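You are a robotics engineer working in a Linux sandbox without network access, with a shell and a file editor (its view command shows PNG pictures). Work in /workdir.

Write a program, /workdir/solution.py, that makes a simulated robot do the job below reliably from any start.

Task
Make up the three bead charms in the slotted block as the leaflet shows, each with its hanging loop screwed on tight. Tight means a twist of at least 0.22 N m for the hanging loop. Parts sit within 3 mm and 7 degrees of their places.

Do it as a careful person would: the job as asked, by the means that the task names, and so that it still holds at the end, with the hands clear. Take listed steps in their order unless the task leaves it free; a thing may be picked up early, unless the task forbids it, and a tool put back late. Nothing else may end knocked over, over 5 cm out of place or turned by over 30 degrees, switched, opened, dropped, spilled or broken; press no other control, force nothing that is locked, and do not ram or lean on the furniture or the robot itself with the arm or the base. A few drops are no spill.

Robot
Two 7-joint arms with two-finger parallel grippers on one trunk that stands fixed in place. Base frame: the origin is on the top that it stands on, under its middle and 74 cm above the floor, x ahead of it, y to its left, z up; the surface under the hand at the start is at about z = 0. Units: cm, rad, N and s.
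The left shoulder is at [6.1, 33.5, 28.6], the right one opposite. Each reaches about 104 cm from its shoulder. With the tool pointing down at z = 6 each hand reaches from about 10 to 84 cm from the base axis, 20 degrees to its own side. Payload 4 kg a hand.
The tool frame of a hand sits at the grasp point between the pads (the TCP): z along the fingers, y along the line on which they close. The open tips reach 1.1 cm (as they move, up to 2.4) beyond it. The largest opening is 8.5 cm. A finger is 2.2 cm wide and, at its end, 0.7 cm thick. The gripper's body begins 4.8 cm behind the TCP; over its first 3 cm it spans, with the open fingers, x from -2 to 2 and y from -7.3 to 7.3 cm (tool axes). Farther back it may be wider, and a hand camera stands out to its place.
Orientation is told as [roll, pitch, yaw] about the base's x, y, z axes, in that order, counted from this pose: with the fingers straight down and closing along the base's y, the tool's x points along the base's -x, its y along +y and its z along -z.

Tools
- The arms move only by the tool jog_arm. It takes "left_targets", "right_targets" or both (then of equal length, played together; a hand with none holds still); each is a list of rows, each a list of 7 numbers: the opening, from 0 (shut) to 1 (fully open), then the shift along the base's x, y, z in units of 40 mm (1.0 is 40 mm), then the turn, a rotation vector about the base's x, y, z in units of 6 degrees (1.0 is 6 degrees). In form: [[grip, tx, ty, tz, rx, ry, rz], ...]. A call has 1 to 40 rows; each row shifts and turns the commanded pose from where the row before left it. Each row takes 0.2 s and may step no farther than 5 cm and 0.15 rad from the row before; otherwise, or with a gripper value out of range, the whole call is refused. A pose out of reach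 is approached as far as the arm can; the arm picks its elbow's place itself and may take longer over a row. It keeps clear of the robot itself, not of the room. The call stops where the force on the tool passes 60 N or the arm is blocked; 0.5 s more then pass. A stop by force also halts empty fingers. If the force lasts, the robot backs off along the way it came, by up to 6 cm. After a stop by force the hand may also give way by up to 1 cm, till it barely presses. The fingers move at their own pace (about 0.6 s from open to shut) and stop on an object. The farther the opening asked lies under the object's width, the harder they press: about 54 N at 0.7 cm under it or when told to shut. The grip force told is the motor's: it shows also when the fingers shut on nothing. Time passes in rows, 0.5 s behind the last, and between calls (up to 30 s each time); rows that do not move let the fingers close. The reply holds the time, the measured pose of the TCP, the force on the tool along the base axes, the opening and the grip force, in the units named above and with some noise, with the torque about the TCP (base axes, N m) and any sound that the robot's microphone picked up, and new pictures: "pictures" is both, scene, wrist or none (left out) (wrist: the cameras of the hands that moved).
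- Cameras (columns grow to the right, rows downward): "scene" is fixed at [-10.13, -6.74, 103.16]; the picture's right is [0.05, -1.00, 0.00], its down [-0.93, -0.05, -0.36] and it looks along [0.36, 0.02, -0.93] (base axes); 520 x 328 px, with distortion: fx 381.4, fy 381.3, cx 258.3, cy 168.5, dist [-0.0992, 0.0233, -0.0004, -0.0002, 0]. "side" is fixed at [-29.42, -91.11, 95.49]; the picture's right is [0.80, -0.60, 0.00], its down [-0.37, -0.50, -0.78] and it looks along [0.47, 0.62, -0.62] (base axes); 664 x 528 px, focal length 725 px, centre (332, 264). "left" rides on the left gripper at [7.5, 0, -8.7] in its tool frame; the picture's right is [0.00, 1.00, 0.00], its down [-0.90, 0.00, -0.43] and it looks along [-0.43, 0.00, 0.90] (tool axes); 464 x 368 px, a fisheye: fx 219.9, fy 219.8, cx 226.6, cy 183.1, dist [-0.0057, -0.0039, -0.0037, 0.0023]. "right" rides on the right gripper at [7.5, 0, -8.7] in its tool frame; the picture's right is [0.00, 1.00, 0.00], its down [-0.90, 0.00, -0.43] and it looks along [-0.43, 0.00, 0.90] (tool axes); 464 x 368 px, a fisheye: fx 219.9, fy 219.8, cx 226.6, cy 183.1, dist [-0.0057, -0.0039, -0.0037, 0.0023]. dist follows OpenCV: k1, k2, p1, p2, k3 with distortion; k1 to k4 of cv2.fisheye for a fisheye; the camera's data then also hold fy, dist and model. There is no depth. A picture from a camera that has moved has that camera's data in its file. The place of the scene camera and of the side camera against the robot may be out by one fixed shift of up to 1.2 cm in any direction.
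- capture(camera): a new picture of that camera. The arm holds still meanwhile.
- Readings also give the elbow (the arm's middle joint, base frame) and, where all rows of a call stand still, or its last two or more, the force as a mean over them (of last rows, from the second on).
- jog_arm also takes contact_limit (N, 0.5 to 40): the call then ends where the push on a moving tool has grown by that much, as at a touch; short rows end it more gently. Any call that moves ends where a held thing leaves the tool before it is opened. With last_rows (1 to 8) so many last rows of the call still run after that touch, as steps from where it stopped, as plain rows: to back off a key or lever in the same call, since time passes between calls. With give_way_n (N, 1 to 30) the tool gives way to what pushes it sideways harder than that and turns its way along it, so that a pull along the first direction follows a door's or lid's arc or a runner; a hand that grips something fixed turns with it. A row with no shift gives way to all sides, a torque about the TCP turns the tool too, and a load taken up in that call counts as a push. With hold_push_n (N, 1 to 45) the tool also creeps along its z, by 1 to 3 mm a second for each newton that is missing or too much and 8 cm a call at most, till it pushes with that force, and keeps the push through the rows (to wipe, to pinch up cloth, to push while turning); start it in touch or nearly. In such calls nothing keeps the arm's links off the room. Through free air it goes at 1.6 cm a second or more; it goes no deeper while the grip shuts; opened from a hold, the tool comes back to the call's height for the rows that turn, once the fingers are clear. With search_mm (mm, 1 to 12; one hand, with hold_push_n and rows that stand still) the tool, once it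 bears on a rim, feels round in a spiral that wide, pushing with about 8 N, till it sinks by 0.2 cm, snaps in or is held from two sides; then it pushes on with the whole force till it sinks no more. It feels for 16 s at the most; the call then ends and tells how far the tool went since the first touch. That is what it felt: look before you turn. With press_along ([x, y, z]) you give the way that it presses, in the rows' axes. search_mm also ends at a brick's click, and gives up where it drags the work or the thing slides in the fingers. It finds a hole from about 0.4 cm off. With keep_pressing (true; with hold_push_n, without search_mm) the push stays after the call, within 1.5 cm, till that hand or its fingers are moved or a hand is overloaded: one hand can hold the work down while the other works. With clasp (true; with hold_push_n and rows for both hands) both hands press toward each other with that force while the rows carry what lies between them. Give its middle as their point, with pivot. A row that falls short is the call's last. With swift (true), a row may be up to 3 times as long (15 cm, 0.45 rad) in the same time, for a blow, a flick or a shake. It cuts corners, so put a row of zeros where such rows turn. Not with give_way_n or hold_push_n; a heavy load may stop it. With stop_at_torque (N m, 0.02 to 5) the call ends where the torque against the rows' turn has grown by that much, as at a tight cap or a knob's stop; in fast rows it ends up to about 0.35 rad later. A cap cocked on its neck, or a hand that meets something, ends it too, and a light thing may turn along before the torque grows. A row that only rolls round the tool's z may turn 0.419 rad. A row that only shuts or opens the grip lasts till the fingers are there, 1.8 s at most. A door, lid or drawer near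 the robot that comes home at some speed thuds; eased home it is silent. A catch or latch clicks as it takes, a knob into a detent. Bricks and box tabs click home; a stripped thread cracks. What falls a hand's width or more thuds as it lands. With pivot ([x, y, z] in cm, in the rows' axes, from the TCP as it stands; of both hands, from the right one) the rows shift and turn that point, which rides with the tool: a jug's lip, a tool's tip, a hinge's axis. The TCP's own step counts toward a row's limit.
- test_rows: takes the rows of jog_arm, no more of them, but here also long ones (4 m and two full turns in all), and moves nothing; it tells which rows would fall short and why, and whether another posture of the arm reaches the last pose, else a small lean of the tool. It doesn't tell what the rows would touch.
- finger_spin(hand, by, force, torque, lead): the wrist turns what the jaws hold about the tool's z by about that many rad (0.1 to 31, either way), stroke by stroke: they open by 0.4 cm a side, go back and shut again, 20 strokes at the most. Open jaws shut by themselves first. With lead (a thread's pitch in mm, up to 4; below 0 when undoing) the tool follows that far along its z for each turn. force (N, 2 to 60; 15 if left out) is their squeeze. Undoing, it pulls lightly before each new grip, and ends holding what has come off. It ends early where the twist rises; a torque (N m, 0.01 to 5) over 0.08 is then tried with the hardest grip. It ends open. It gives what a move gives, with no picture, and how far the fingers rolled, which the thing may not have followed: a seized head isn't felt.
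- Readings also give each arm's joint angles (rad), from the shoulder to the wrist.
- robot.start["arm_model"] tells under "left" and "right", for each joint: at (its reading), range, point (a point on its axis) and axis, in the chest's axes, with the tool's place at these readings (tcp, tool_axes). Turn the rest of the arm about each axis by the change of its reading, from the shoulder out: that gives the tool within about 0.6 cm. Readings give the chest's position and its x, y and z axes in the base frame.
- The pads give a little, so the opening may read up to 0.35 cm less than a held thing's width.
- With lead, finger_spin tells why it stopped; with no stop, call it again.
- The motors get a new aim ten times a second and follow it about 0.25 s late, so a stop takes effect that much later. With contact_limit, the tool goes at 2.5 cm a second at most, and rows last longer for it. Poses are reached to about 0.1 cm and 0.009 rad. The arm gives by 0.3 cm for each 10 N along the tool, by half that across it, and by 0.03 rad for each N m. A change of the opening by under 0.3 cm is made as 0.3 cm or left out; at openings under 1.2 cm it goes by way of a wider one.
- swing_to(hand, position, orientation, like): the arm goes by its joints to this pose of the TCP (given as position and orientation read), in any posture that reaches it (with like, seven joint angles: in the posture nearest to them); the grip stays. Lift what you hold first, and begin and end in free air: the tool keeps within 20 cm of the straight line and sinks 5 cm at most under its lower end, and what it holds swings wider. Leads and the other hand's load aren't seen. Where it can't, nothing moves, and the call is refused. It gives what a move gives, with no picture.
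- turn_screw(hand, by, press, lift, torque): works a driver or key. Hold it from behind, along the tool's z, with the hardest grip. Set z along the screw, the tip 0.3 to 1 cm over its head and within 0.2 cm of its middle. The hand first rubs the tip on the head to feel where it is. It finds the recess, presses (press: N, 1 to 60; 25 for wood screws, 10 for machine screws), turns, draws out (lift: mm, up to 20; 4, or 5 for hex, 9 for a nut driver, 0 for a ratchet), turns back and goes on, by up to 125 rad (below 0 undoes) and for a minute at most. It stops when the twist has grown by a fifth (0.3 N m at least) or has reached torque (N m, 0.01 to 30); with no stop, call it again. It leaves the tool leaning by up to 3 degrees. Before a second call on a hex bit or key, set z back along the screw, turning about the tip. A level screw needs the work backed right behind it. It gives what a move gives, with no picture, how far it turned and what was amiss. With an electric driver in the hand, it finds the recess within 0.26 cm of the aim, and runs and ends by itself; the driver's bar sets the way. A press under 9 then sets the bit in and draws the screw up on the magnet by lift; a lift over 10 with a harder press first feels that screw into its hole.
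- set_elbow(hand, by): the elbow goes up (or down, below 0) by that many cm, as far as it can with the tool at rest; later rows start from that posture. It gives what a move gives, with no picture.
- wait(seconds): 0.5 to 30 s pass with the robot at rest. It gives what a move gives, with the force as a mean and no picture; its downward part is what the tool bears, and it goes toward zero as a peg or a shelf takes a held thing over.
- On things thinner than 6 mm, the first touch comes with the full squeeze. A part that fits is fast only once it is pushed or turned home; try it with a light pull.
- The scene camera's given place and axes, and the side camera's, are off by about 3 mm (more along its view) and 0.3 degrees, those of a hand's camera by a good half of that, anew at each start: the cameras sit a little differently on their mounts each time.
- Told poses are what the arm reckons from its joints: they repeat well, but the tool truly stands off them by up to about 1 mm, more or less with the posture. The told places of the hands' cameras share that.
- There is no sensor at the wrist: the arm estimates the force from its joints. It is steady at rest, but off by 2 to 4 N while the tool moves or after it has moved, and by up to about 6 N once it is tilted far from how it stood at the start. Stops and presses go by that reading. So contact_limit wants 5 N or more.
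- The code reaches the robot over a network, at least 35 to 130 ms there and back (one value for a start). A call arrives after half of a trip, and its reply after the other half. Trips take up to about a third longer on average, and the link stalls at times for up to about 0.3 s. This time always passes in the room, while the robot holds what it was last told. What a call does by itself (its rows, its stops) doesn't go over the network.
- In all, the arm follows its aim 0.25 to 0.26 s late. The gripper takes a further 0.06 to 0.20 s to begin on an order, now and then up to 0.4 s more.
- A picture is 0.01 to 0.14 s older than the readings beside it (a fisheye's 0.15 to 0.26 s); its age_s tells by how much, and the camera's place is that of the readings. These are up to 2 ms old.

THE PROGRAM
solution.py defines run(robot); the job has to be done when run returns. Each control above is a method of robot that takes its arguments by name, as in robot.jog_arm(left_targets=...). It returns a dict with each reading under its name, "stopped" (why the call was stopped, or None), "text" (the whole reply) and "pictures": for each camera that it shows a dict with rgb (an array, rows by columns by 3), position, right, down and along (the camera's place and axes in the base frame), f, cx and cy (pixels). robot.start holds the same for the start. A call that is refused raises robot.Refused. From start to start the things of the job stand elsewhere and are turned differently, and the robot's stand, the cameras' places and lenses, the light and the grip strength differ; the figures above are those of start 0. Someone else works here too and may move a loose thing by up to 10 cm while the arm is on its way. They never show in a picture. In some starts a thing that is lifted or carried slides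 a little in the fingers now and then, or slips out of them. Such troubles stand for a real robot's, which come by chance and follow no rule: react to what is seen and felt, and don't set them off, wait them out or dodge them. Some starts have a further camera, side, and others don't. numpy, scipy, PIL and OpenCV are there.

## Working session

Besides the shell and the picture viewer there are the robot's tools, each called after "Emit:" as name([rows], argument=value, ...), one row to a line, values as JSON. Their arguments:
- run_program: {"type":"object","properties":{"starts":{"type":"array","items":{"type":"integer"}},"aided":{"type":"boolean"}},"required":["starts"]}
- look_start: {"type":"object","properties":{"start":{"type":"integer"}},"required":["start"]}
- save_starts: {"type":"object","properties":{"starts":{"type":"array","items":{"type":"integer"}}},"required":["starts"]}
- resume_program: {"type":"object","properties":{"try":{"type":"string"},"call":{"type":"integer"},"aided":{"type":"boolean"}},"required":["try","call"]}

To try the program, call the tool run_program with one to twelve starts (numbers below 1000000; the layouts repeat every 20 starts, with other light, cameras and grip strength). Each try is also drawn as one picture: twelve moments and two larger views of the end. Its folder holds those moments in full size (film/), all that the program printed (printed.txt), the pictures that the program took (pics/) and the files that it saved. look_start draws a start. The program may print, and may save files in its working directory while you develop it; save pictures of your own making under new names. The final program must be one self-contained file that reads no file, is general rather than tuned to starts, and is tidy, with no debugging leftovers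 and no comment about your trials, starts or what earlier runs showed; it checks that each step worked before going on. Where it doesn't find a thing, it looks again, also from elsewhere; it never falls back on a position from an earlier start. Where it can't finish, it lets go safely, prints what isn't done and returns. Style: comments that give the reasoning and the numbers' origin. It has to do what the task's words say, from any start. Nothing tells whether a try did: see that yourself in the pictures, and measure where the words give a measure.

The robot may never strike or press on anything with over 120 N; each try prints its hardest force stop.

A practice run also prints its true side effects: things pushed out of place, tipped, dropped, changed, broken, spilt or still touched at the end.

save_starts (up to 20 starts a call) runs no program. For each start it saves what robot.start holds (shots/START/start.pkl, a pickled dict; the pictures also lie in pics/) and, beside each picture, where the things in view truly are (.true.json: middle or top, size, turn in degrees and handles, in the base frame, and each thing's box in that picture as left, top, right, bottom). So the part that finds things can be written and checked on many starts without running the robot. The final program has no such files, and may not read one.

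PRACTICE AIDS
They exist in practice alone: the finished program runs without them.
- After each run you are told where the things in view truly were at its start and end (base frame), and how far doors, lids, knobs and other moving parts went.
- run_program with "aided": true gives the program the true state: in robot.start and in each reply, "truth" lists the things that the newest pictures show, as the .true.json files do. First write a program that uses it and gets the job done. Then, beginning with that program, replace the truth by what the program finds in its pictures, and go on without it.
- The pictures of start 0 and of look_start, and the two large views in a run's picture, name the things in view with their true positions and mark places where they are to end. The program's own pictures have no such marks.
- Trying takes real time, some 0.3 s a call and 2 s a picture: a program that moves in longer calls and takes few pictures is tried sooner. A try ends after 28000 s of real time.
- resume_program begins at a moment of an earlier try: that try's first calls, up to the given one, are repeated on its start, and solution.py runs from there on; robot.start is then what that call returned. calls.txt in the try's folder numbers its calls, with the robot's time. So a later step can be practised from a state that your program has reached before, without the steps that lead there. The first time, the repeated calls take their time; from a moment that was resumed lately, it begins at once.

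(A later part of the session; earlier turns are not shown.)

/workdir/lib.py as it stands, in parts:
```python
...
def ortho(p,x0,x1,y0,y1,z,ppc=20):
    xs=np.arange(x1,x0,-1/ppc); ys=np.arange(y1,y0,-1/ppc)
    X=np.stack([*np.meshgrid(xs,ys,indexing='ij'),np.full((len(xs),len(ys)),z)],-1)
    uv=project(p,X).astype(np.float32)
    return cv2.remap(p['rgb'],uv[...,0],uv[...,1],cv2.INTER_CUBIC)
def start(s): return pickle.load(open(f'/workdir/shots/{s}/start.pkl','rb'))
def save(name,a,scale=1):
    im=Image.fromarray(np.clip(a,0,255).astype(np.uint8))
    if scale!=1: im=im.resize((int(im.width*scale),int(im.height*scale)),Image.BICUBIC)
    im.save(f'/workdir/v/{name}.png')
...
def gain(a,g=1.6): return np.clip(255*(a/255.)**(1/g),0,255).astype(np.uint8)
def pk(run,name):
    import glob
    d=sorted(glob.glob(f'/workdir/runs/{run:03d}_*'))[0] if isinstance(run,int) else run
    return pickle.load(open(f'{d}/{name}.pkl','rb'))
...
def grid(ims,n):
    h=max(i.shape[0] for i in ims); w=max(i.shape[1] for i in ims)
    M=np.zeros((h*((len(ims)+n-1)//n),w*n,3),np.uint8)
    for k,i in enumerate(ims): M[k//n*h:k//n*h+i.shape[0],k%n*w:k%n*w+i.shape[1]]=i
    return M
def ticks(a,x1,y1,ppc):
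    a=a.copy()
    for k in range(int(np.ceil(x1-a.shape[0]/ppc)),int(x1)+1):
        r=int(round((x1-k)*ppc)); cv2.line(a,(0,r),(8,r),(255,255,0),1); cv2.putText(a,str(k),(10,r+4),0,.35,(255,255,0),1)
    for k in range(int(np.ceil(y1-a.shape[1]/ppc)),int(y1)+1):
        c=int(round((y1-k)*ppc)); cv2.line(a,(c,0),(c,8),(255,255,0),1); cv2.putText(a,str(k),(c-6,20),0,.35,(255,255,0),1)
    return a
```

```bash
cd /workdir; ls; ls runs; cat lib.py; cat base.py; cat c1.py
```

```text
base.py
c1.py
e1.py
e2.py
e3.py
e4.py
e5.py
e6.py
e7.py
e8.py
kin.py
lib.py
pics
runs
shots
solution.py
start0
v
002_start0
003_start0
004_start0
005_start0
006_start0
007_start0
008_start0
009_start0
010_start0
011_start0
012_start0
013_start3
013_start4
013_start5
013_start8
import numpy as np, cv2, pickle, json
from PIL import Image
def axes(p):
    R=np.array([p['right'],p['down'],p['along']],float)
    u,_,vt=np.linalg.svd(R); return u@vt
def project(p,X):
    X=np.asarray(X,float); c=(X-np.asarray(p['position']))@axes(p).T
    f=p['f']; fy=p.get('fy',f); m=p.get('model'); d=p.get('dist')
    if m=='fisheye':
        r=np.hypot(c[...,0],c[...,1]); th=np.arctan2(r,c[...,2]); t2=th*th
        td=th*(1+t2*(d[0]+t2*(d[1]+t2*(d[2]+t2*d[3])))); s=td/np.maximum(r,1e-9)
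        x,y=c[...,0]*s,c[...,1]*s
    else:
        x,y=c[...,0]/c[...,2],c[...,1]/c[...,2]
        if d is not None:
            r2=x*x+y*y; k=1+r2*(d[0]+r2*(d[1]+r2*d[4]))
            x,y=x*k+2*d[2]*x*y+d[3]*(r2+2*x*x), y*k+d[2]*(r2+2*y*y)+2*d[3]*x*y
    return np.stack([x*f+p['cx'],y*fy+p['cy']],-1)
def ray(p,uv):
    uv=np.asarray(uv,float); f=p['f']; fy=p.get('fy',f); m=p.get('model'); d=p.get('dist')
    x=(uv[...,0]-p['cx'])/f; y=(uv[...,1]-p['cy'])/fy
    if m=='fisheye':
        td=np.hypot(x,y); th=td.copy()
        for _ in range(8):
            t2=th*th; th=td/(1+t2*(d[0]+t2*(d[1]+t2*(d[2]+t2*d[3]))))
        s=np.sin(th)/np.maximum(td,1e-9); v=np.stack([x*s,y*s,np.cos(th)],-1)
    else:
        x0,y0=x.copy(),y.copy()
        if d is not None:
            for _ in range(10):
                r2=x*x+y*y; k=1+r2*(d[0]+r2*(d[1]+r2*d[4]))
                x,y=(x0-2*d[2]*x*y-d[3]*(r2+2*x*x))/k,(y0-d[2]*(r2+2*y*y)-2*d[3]*x*y)/k
        v=np.stack([x,y,np.ones_like(x)],-1); v/=np.linalg.norm(v,axis=-1,keepdims=True)
    return v@axes(p)
def on_plane(p,uv,z):
    v=ray(p,uv); o=np.asarray(p['position']); return o+v*((z-o[2])/v[...,2])[...,None]
def tri(obs):
    A=np.zeros((3,3)); b=np.zeros(3)
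    for p,uv in obs:
        v=ray(p,uv); M=np.eye(3)-np.outer(v,v); A+=M; b+=M@np.asarray(p['position'])
    return np.linalg.solve(A,b)
def ortho(p,x0,x1,y0,y1,z,ppc=20):
    xs=np.arange(x1,x0,-1/ppc); ys=np.arange(y1,y0,-1/ppc)
    X=np.stack([*np.meshgrid(xs,ys,indexing='ij'),np.full((len(xs),len(ys)),z)],-1)
    uv=project(p,X).astype(np.float32)
    return cv2.remap(p['rgb'],uv[...,0],uv[...,1],cv2.INTER_CUBIC)
def start(s): return pickle.load(open(f'/workdir/shots/{s}/start.pkl','rb'))
def save(name,a,scale=1):
    im=Image.fromarray(np.clip(a,0,255).astype(np.uint8))
    if scale!=1: im=im.resize((int(im.width*scale),int(im.height*scale)),Image.BICUBIC)
    im.save(f'/workdir/v/{name}.png')
def loadpic(path):
    p=json.load(open(path.replace('.png','.json'))); p['rgb']=np.array(Image.open(path).convert('RGB')); return p
def gain(a,g=1.6): return np.clip(255*(a/255.)**(1/g),0,255).astype(np.uint8)
def pk(run,name):
    import glob
    d=sorted(glob.glob(f'/workdir/runs/{run:03d}_*'))[0] if isinstance(run,int) else run
    return pickle.load(open(f'{d}/{name}.pkl','rb'))
def plane_view(p,o,u,v,w,h,ppc):
    o,u,v=map(np.array,(o,u,v))
    a=(np.arange(int(w*ppc))+.5)/ppc-w/2; b=(np.arange(int(h*ppc))+.5)/ppc-h/2
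    X=o+a[None,:,None]*u+b[:,None,None]*v
    uv=project(p,X).astype(np.float32)
    return cv2.remap(p['rgb'],uv[...,0],uv[...,1],cv2.INTER_CUBIC)
def grid(ims,n):
    h=max(i.shape[0] for i in ims); w=max(i.shape[1] for i in ims)
    M=np.zeros((h*((len(ims)+n-1)//n),w*n,3),np.uint8)
    for k,i in enumerate(ims): M[k//n*h:k//n*h+i.shape[0],k%n*w:k%n*w+i.shape[1]]=i
    return M
def ticks(a,x1,y1,ppc):
    a=a.copy()
    for k in range(int(np.ceil(x1-a.shape[0]/ppc)),int(x1)+1):
        r=int(round((x1-k)*ppc)); cv2.line(a,(0,r),(8,r),(255,255,0),1); cv2.putText(a,str(k),(10,r+4),0,.35,(255,255,0),1)
    for k in range(int(np.ceil(y1-a.shape[1]/ppc)),int(y1)+1):
        c=int(round((y1-k)*ppc)); cv2.line(a,(c,0),(c,8),(255,255,0),1); cv2.putText(a,str(k),(c-6,20),0,.35,(255,255,0),1)
    return a
import numpy as np, pickle
from scipy.spatial.transform import Rotation as Rot
R0=np.diag([-1.,1,-1])
def rpy(r,p,y): return Rot.from_euler('xyz',[r,p,y]).as_matrix()@R0
def deg(r,p,y): return rpy(*np.radians([r,p,y]))
class Hand:
    def __init__(s,robot,side):
        s.robot,s.side=robot,side; s.read(robot.start); s.grip=0 if robot.start[side+'_grip_force']>10 else min(1,s.open/8.5)
    def read(s,r):
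        s.last=r; s.p=np.array(r[s.side+'_position']); e=np.array(r[s.side+'_orientation']); s.R=rpy(*e)
        s.q=r[s.side+'_joint angles']; sg=1 if s.side=='left' else -1
        w=s.p-31*s.R[:,2]; az=np.arctan2(w[1]-33*sg,w[0]-6)
        e[2]+=2*np.pi*np.round((np.pi+az-sg*s.q[6]-e[2])/(2*np.pi)); s.e=np.degrees(e)
        s.open=r[s.side+'_opening']; s.F=np.array(r[s.side+'_ft_force']); s.T=np.array(r[s.side+'_ft_torque'])
    def show(s,tag=''):
        r=s.last
        extra=[l for l in r['text'].split('\n') if not l.startswith(('time_s','left_','right_','chest','truth','left joints','right joints'))]
        print(s.side[0],tag,r['time_s'],s.p,s.e.round(1).tolist(),'F',s.F,'T',s.T,'o',s.open,r[s.side+'_grip_force'],' | '.join(extra).replace('the force on the tool changed by as much as was asked; the commanded pose now lies on the row\'s line, as far along as the tool got','CONTACT'))
    def send(s,rows,tag='',**kw):
        kw.setdefault('pictures','none')
        for i in range(0,len(rows),40):
            r=s.robot.jog_arm(**{s.side+'_targets':[[float(x) for x in q] for q in rows[i:i+40]]},**kw); s.read(r)
            if r['stopped']: break
        if tag is not None: s.show(tag)
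        return r
    def go(s,p=None,e=None,grip=None,step=3.,fine=0,still=0,tag='',**kw):
        p=s.p.copy() if p is None else np.array(p,float); e=s.e.copy() if e is None else np.array(e,float)
        if grip is not None: s.grip=grip
        for k in range(1+fine):
            d=p-s.p; de=e-s.e
            if k and np.abs(d).max()<.015 and np.abs(de).max()<.15: break
            n=int(max(1,np.ceil(np.linalg.norm(d)/step),np.ceil(np.abs(de).sum()/8)))
            Rs=[deg(*(s.e+de*i/n)) for i in range(n+1)]
            rows=[[s.grip,*(d/n/4),*(Rot.from_matrix(b@a.T).as_rotvec()/np.radians(6))] for a,b in zip(Rs,Rs[1:])]
            r=s.send(rows+[[s.grip,0,0,0,0,0,0]]*still,None,**kw)
        if tag is not None: s.show(tag+f' err{(s.p-p).round(2)}')
        return r
    def rel(s,d,step=1.,still=0,tag='rel',**kw):
        d=np.array(d,float); n=int(max(1,np.ceil(np.linalg.norm(d)/step)))
        return s.send([[s.grip,*(d/n/4),0,0,0]]*n+[[s.grip,0,0,0,0,0,0]]*still,tag,**kw)
    def jaws(s,w,tag='jaws'):
        s.grip=w/8.5; return s.send([[s.grip,0,0,0,0,0,0]],tag)
    def call(s,name,**kw):
        r=getattr(s.robot,name)(**kw); s.read(r); s.show(name); return r
    def pic(s,name=None,cam=None):
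        r=s.robot.capture(camera=cam or s.side); p=dict(r['pictures'][cam or s.side])
        if s.side+'_position' in r: s.read(r)
        p['tcp']=s.p.copy(); p['R']=s.R.copy(); p['truth']=r.get('truth'); p['open']=s.open
        if name: pickle.dump(p,open(name+'.pkl','wb'))
        return p
def truth(p,name):
    t=p['truth']; t=t['things'] if isinstance(t,dict) else t
    return [(x['centre'],x.get('yaw'),x.get('tilt'),x.get('foot_top_z')) for x in t or [] if name in x['name']]
import json
def run(robot):
    L,R=Hand(robot,'left'),Hand(robot,'right')
    t=robot.start['truth']; t=t['things'] if isinstance(t,dict) else t
    bars=np.array([x['centre'] for x in t if 'bar' in x['name']]); sp=np.array([x['centre'] for x in t if 'spacer' in x['name']])
    B=np.array([sp[:,0].mean()+1,(bars[:,1].mean()+sp[:,1].mean())/2-.9,0])
    def go(H,p,e,**k):
        H.go(p,e,tag=None,**k)
        if np.abs(H.p-p).max()>.4: H.show('SHORT %s %s'%(p,e))
    def tilt(H,p):
        r=np.hypot(p[0]-6,p[1]-(33 if H is L else -33)); need=np.sqrt(max(0,25.5**2-(p[2]+29.5-28.6)**2))
        return -np.degrees(np.arcsin(max(0,(need-r)/31)))
    go(L,[35,L.p[1],28],L.e); go(R,[33,R.p[1],28],R.e)
    go(R,[32,-38,27],[0,0,R.e[2]]) if False else None
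    go(L,[35,22,27],L.e) if L.p[1]<22 else None
    go(R,[33,-30,27],[0,0,180]); R.pic('Rs')
    go(L,[35,14,27],[0,0,180]); L.pic('Ls')
    for k,(y,z,pt) in enumerate([(180,9,0),(90,9,0),(0,9,0),(45,16,-20)]):
        go(L,B+[-1.5,0,z]-3.5*deg(0,0,y)[:,0],[0,pt,y]); L.pic(f'Lb{k}')
    c=bars.mean(0)
    go(L,[c[0],c[1],18],[0,0,0]) ; p=np.array([c[0]-1,c[1],15]); go(L,p,[0,-tilt(L,p),0]); L.pic('Lt')
    c=bars[np.argmin(bars[:,1])]; go(L,[c[0]+4,c[1],8],[0,45,0],grip=2.5/8.5); L.pic('Lbar')
    c=bars.mean(0); go(L,[c[0],c[1]-5,18],[0,0,0]); go(L,[c[0],c[1]-5,18],[0,0,180])
    p=np.array([c[0]-8.7,c[1],8]); go(L,p,[0,tilt(L,p),180]); L.pic('Lloop')
    go(L,[35,35,22],[0,0,180])
    go(R,B+[0,0,22],[0,0,225])
    for k,(y,z,pt) in enumerate([(135,9,0),(225,9,0),(315,9,0),(225,16,-15)]):
        go(R,B+[-1.5,0,z]-3.5*deg(0,0,y)[:,0],[0,pt,y]); R.pic(f'Rb{k}')
    c=sp.mean(0)+[0,-2.4,0]
    p=np.array([c[0]-2,c[1],16]); go(R,p,[0,tilt(R,p),180]); R.pic('Rt')
    p=np.array([c[0]-2.7,c[1],8]); go(R,p,[0,tilt(R,p),180],grip=3/8.5); R.pic('Rp')
```

```bash
cd /workdir; python3 -c "
from lib import *
for s in (3,5):
    d=f'runs/013_start{s}'
    ims=[]
    for n in ['Rs','Ls','Lb0','Lb1','Lb2','Lb3','Lt','Lbar','Lloop','Rb1','Rt','Rp']:
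        p=pk(d,n); a=p['rgb'].copy(); cv2.putText(a,n,(5,20),0,.6,(255,255,0),1); ims.append(a)
    save(f'c{s}',grid(ims,4))
"; nproc; free -g
```

```text
2
               total        used        free      shared  buff/cache   available
Mem:               3           0           3           0           0           3
Swap:              0           0           0
```

View /workdir/v/c3.png

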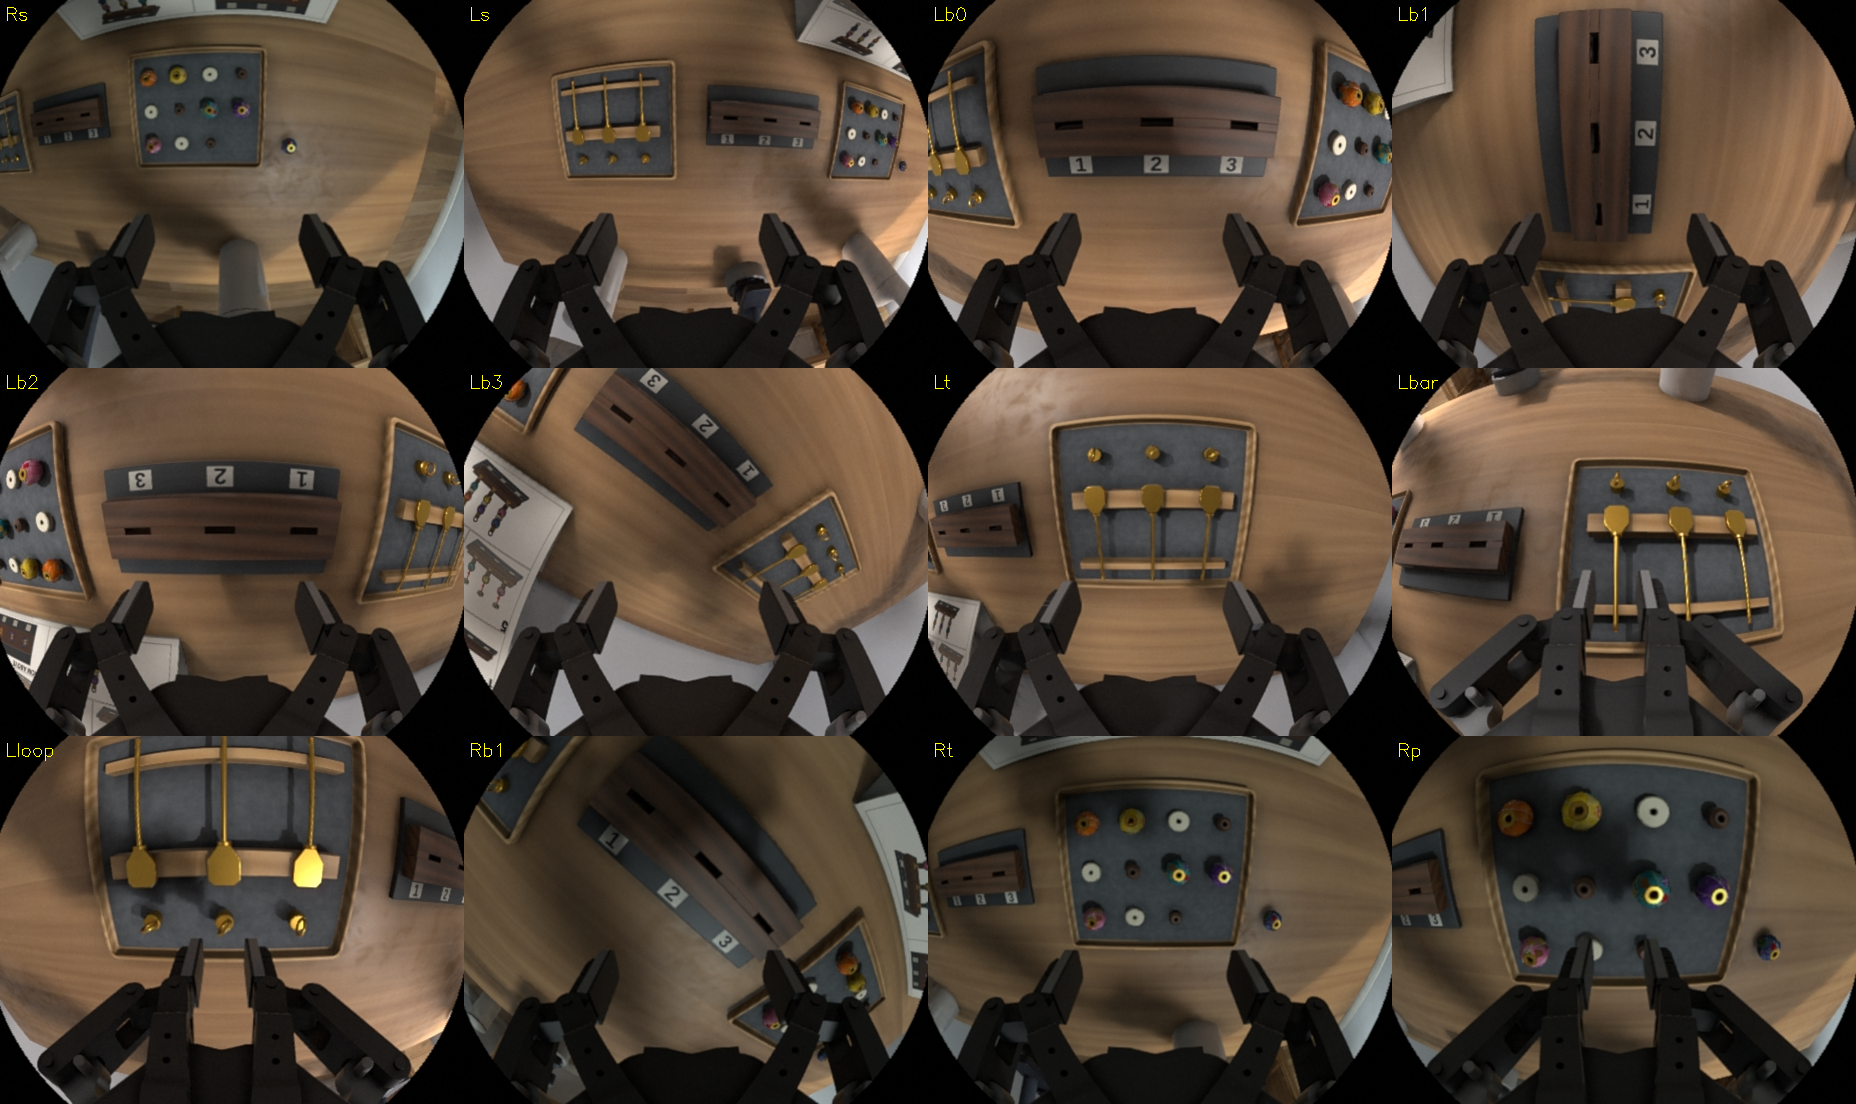

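View /workdir/v/c5.png

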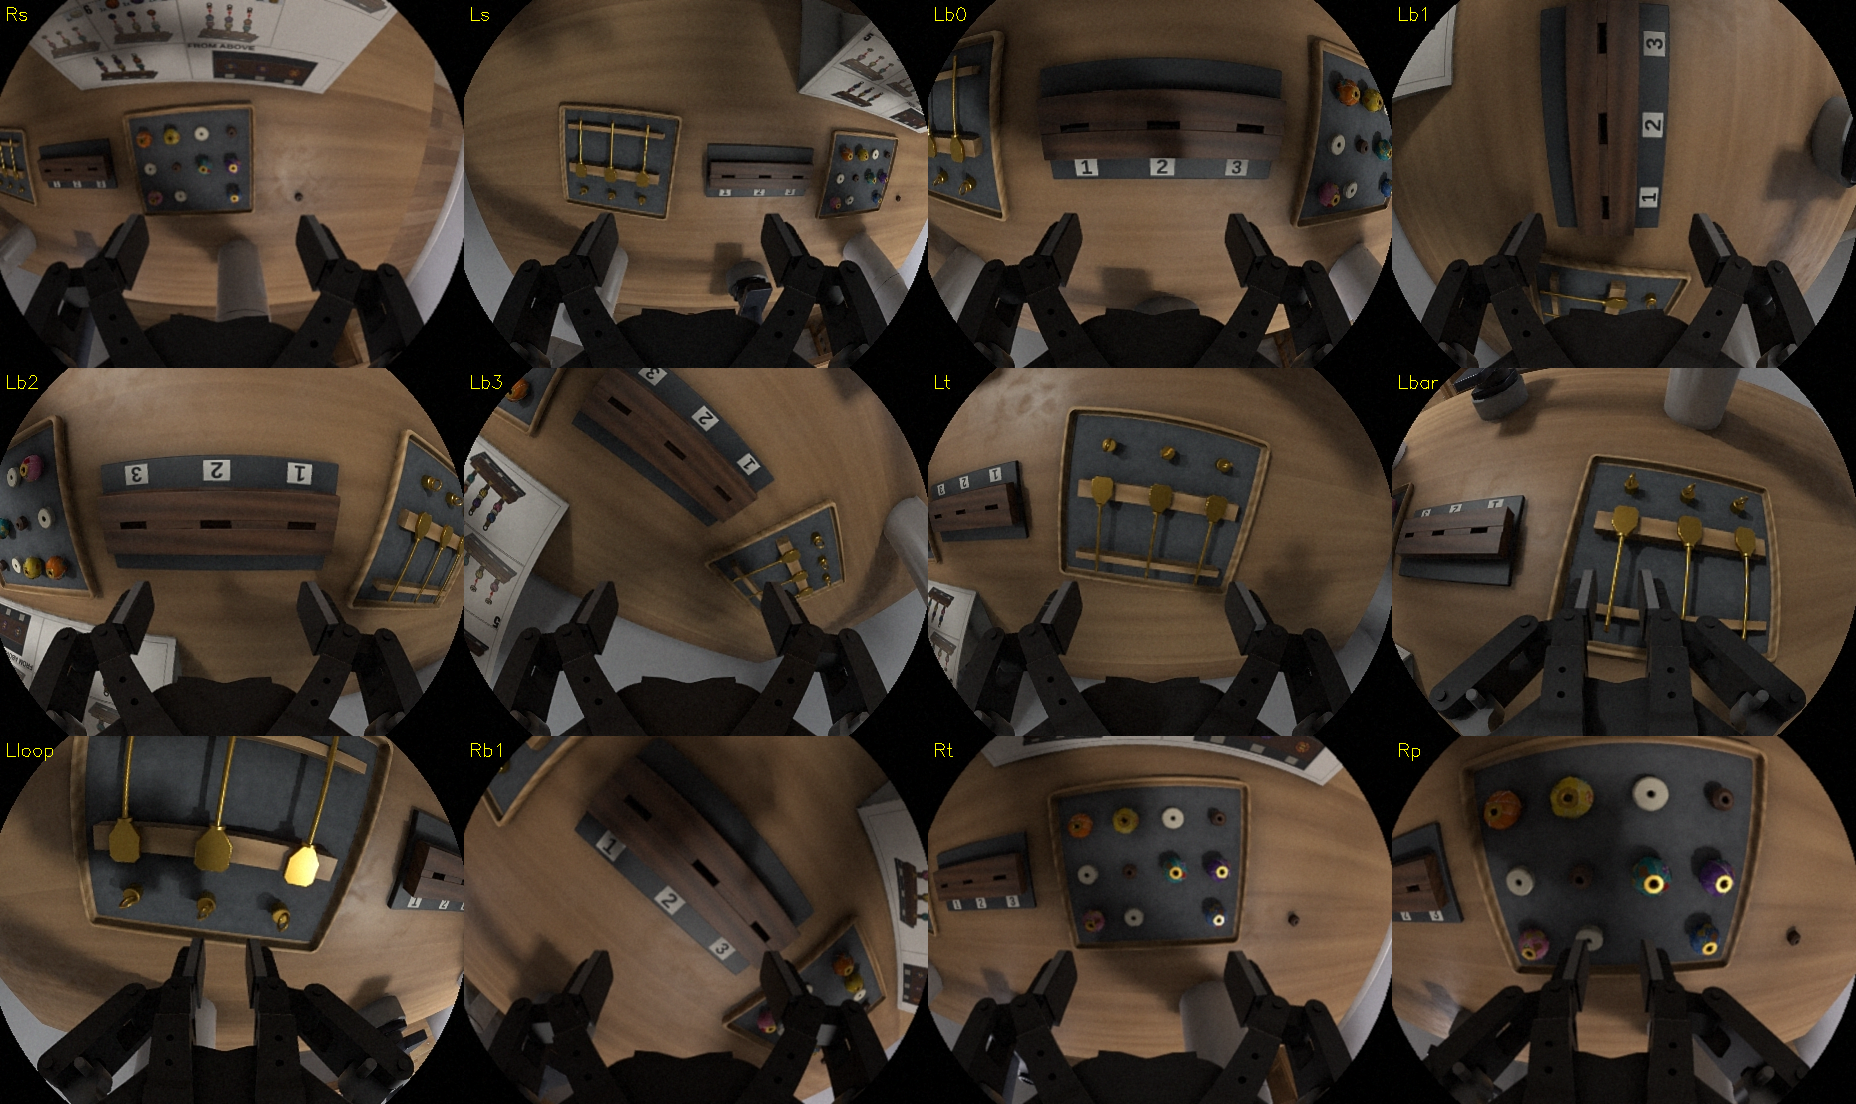

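```bash
cd /workdir; cat runs/013_start3/printed.txt | head -30; python3 -c "
from lib import *
s=start(0); import pprint
m=s['arm_model']; pprint.pprint(m['left'],width=200,compact=True)
for k in range(20):
    s=start(k); print(k,s['left_position'],np.round(s['left_joint angles'],1),s['right_position'],np.round(s['right_joint angles'],1))
p=pk('runs/013_start3','Lb0'); print(p.keys()); print(p['truth'])
"
```

```text
{'at': [0.1295, 0.4105, -0.5407, 1.57184, 0.22061, 1.22033, 2.43229],
 'axis': [[0.0, 0.0, -1.0], [0.1292, 0.9916, 0.0], [0.3957, -0.0516, 0.9169], [0.5788, 0.7892, -0.2054], [0.7126, -0.6119, -0.3431], [0.6515, 0.7586, 0.0001], [0.0003, -0.0001, -1.0]],
 'point': [[6.0, 33.0, -12.83], [6.07, 33.53, 0.0], [14.48, 33.08, 19.29], [22.43, 31.49, 38.71], [36.92, 18.24, 31.69], [44.45, 11.74, 28.06], [44.45, 11.72, 11.31]],
 'range': [[-3.05433, 3.05433], [-2.19911, 2.19911], [-3.05433, 3.05433], [0.03491, 2.53073], [-3.05433, 3.05433], [-2.04204, 2.04204], [-3.05433, 3.05433]],
 'slides': [False, False, False, False, False, False, False],
 'tcp': [44.45, 11.72, -2.89],
 'tool_axes': [[-1.0, 0.0003, -0.0003], [0.0003, 1.0, -0.0001], [0.0003, -0.0001, -1.0]]}
0 [44.46, 11.75, 25.68] [ 0.1  0.4 -0.5  1.6  0.2  1.2  2.4] [45.83, -29.25, 34.04] [-0.8  0.6 -1.4  1.5  0.5  1.6  2.5]
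1 [53.96, -6.41, 30.58] [ 0.6  0.8 -0.2  0.6  0.1  1.7  2.4] [50.69, -56.94, 25.98] [-0.1  0.6  0.6  1.4 -0.3  1.3 -2.4]
2 [43.17, 15.89, 29.12] [-0.1  0.3 -0.7  1.6  0.2  1.3  2.5] [42.0, -18.83, 34.06] [-0.4  0.3 -1.   1.5  0.3  1.4  2.5]
3 [44.1, 12.93, 33.3] [-0.   0.4 -0.8  1.4  0.3  1.4  2.4] [47.47, -26.53, 29.81] [-0.6  0.6 -1.4  1.5  0.6  1.5  2.4]
4 [45.56, 29.66, 26.51] [ 2.3 -0.9  1.4  1.7  0.9  1.6  2.2] [44.61, -11.06, 27.42] [ 0.1  0.4 -0.6  1.5  0.2  1.3  2.4]
5 [43.13, 15.91, 27.34] [-0.   0.3 -0.6  1.6  0.2  1.2  2.5] [42.32, -17.97, 32.07] [-0.2  0.3 -0.8  1.6  0.2  1.4  2.5]
6 [37.59, 0.56, 26.16] [ 0.9  0.4  0.1  1.5 -0.1  1.2  2.4] [40.69, -47.23, 27.5] [ 0.1  0.2  0.6  1.8 -0.1  1.2 -2.6]
7 [36.81, 7.85, 34.87] [ 0.5  0.2 -0.3  1.5  0.1  1.4  2.4] [47.98, -25.49, 26.01] [-0.4  0.5 -0.9  1.6  0.4  1.3  2.6]
8 [45.17, 30.35, 28.23] [-0.8  0.6 -1.4  1.7  0.6  1.4  2.5] [37.41, -3.89, 33.67] [ 0.7  0.3 -0.1  1.4  0.   1.4  2.4]
9 [46.05, 28.96, 26.4] [-0.6  0.5 -1.1  1.7  0.5  1.3  2.6] [42.51, -17.62, 32.81] [-0.2  0.3 -0.8  1.5  0.2  1.4  2.5]
10 [37.47, -3.87, 34.65] [ 0.9  0.4 -0.   1.2  0.   1.5  2.3] [43.86, -50.08, 25.38] [ 0.1  0.4  0.7  1.7 -0.3  1.2 -2.5]
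11 [42.68, 17.27, 27.82] [-0.1  0.3 -0.7  1.6  0.2  1.2  2.5] [47.45, -26.48, 34.63] [-0.6  0.5 -1.3  1.4  0.5  1.6  2.5]
12 [43.74, 14.27, 30.14] [ 0.1  0.3 -0.5  1.5  0.2  1.3  2.5] [36.99, -27.32, 32.27] [ 2.1 -0.6  1.3  1.8  0.5  1.5  2.3]
13 [46.68, 27.81, 25.44] [-0.7  0.6 -1.3  1.7  0.6  1.3  2.4] [43.38, -15.16, 34.06] [-0.1  0.3 -0.7  1.4  0.2  1.5  2.5]
14 [58.73, -5.92, 24.62] [ 0.6  1.  -0.2  0.5  0.2  1.7  2.5] [39.11, -50.45, 29.72] [ 0.   0.2  0.6  1.7 -0.1  1.3 -2.5]
15 [43.54, 14.95, 25.27] [-0.   0.4 -0.7  1.7  0.3  1.2  2.4] [47.02, -27.26, 31.5] [-0.7  0.6 -1.4  1.5  0.6  1.5  2.4]
16 [42.58, 17.32, 33.93] [-0.1  0.3 -0.6  1.5  0.2  1.4  2.6] [44.91, -30.59, 33.6] [-0.8  0.6 -1.5  1.5  0.6  1.6  2.5]
17 [37.61, 1.08, 24.9] [ 0.8  0.4 -0.   1.6  0.   1.2  2.3] [49.44, -42.89, 25.0] [ 0.3  0.5  0.8  1.6 -0.4  1.2 -2.6]
18 [43.7, 14.35, 27.52] [ 0.1  0.3 -0.5  1.6  0.2  1.2  2.5] [47.99, -25.54, 32.76] [-0.6  0.6 -1.3  1.4  0.5  1.5  2.5]
19 [53.19, 29.39, 26.91] [-0.5  0.6 -1.   1.4  0.5  1.4  2.6] [43.94, -13.72, 29.71] [ 0.   0.4 -0.6  1.5  0.2  1.3  2.5]
dict_keys(['position', 'right', 'down', 'along', 'f', 'cx', 'cy', 'fy', 'dist', 'model', 'age_s', 'rgb', 'tcp', 'R', 'truth', 'open'])
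[{'name': 'charm bar', 'centre': [39.4, 32.9, 2.2], 'size': [2.2, 1.0, 11.0], 'yaw': -90.0, 'tilt': 90, 'foot_top_z': [1.7, 2.7]}, {'name': 'dark wooden bead', 'centre': [36.7, -22.6, 1.2], 'size': [1.6, 1.6, 1.4], 'yaw': 160.0, 'tilt': 0, 'foot_top_z': [0.5, 1.9]}, {'name': 'confetti bead', 'centre': [31.2, -17.8, 1.8], 'size': [2.7, 2.7, 2.5], 'yaw': -180.0, 'tilt': 0, 'foot_top_z': [0.5, 3.0]}, {'name': 'spacer disc', 'centre': [42.2, -27.4, 1.0], 'size': [2.2, 2.2, 0.9], 'yaw': -160.0, 'tilt': 0, 'foot_top_z': [0.5, 1.4]}, {'name': 'confetti bead', 'centre': [30.9, -40.3, 1.3], 'size': [2.7, 2.7, 2.5], 'yaw': 60.0, 'tilt': 0, 'foot_top_z': [0.0, 2.5]}, {'name': 'charm bar', 'centre': [39.4, 27.0, 2.2], 'size': [2.2, 1.0, 11.0], 'yaw': -90.0, 'tilt': 90, 'foot_top_z': [1.7, 2.7]}, {'name': 'dark wooden bead', 'centre': [31.2, -27.4, 1.2], 'size': [1.6, 1.6, 1.4], 'yaw': -150.0, 'tilt': 0, 'foot_top_z': [0.5, 1.9]}, {'name': 'confetti bead', 'centre': [42.2, -22.6, 1.8], 'size': [2.7, 2.7, 2.5], 'yaw': -130.0, 'tilt': 0, 'foot_top_z': [0.5, 3.0]}, {'name': 'spacer disc', 'centre': [36.7, -17.8, 1.0], 'size': [2.2, 2.2, 0.9], 'yaw': -110.0, 'tilt': 0, 'foot_top_z': [0.5, 1.4]}, {'name': 'confetti bead', 'centre': [36.7, -32.2, 1.8], 'size': [2.7, 2.7, 2.5], 'yaw': -90.0, 'tilt': 0, 'foot_top_z': [0.5, 3.0]}, {'name': 'charm bar', 'centre': [39.4, 21.2, 2.2], 'size': [2.2, 1.0, 11.0], 'yaw': -90.0, 'tilt': 90, 'foot_top_z': [1.7, 2.7]}, {'name': 'dark wooden bead', 'centre': [42.2, -32.2, 1.2], 'size': [1.6, 1.6, 1.4], 'yaw': -100.0, 'tilt': 0, 'foot_top_z': [0.5, 1.9]}, {'name': 'confetti bead', 'centre': [36.7, -27.4, 1.8], 'size': [2.7, 2.7, 2.5], 'yaw': -80.0, 'tilt': 0, 'foot_top_z': [0.5, 3.0]}, {'name': 'spacer disc', 'centre': [31.2, -22.6, 1.0], 'size': [2.2, 2.2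, 0.9], 'yaw': -60.0, 'tilt': 0, 'foot_top_z': [0.5, 1.4]}, {'name': 'confetti bead', 'centre': [42.2, -17.8, 1.8], 'size': [2.7, 2.7, 2.5], 'yaw': -40.0, 'tilt': 0, 'foot_top_z': [0.5, 3.0]}, {'name': 'hanging loop', 'centre': [30.7, 32.8, 1.9], 'size': [1.7, 1.4, 2.7], 'yaw': -65.0, 'tilt': 0, 'foot_top_z': [0.5, 3.3]}]
```

```bash
cd /workdir; python3 -c "
from lib import *
ims=[]
for s in (3,4,5,8):
    d=f'runs/013_start{s}'
    for n in ['Lb0','Lb1','Lb2','Rb1']:
        p=pk(d,n); c=pk(d,'Lb1')['tcp']+[1.5,-3.5,0]
        ims.append(ticks(gain(ortho(p,c[0]-7,c[0]+7,c[1]-11,c[1]+11,1.0,20)),c[0]+7,c[1]+11,20))
save('blk',grid(ims,4))
"
```

```text
(no output)
```

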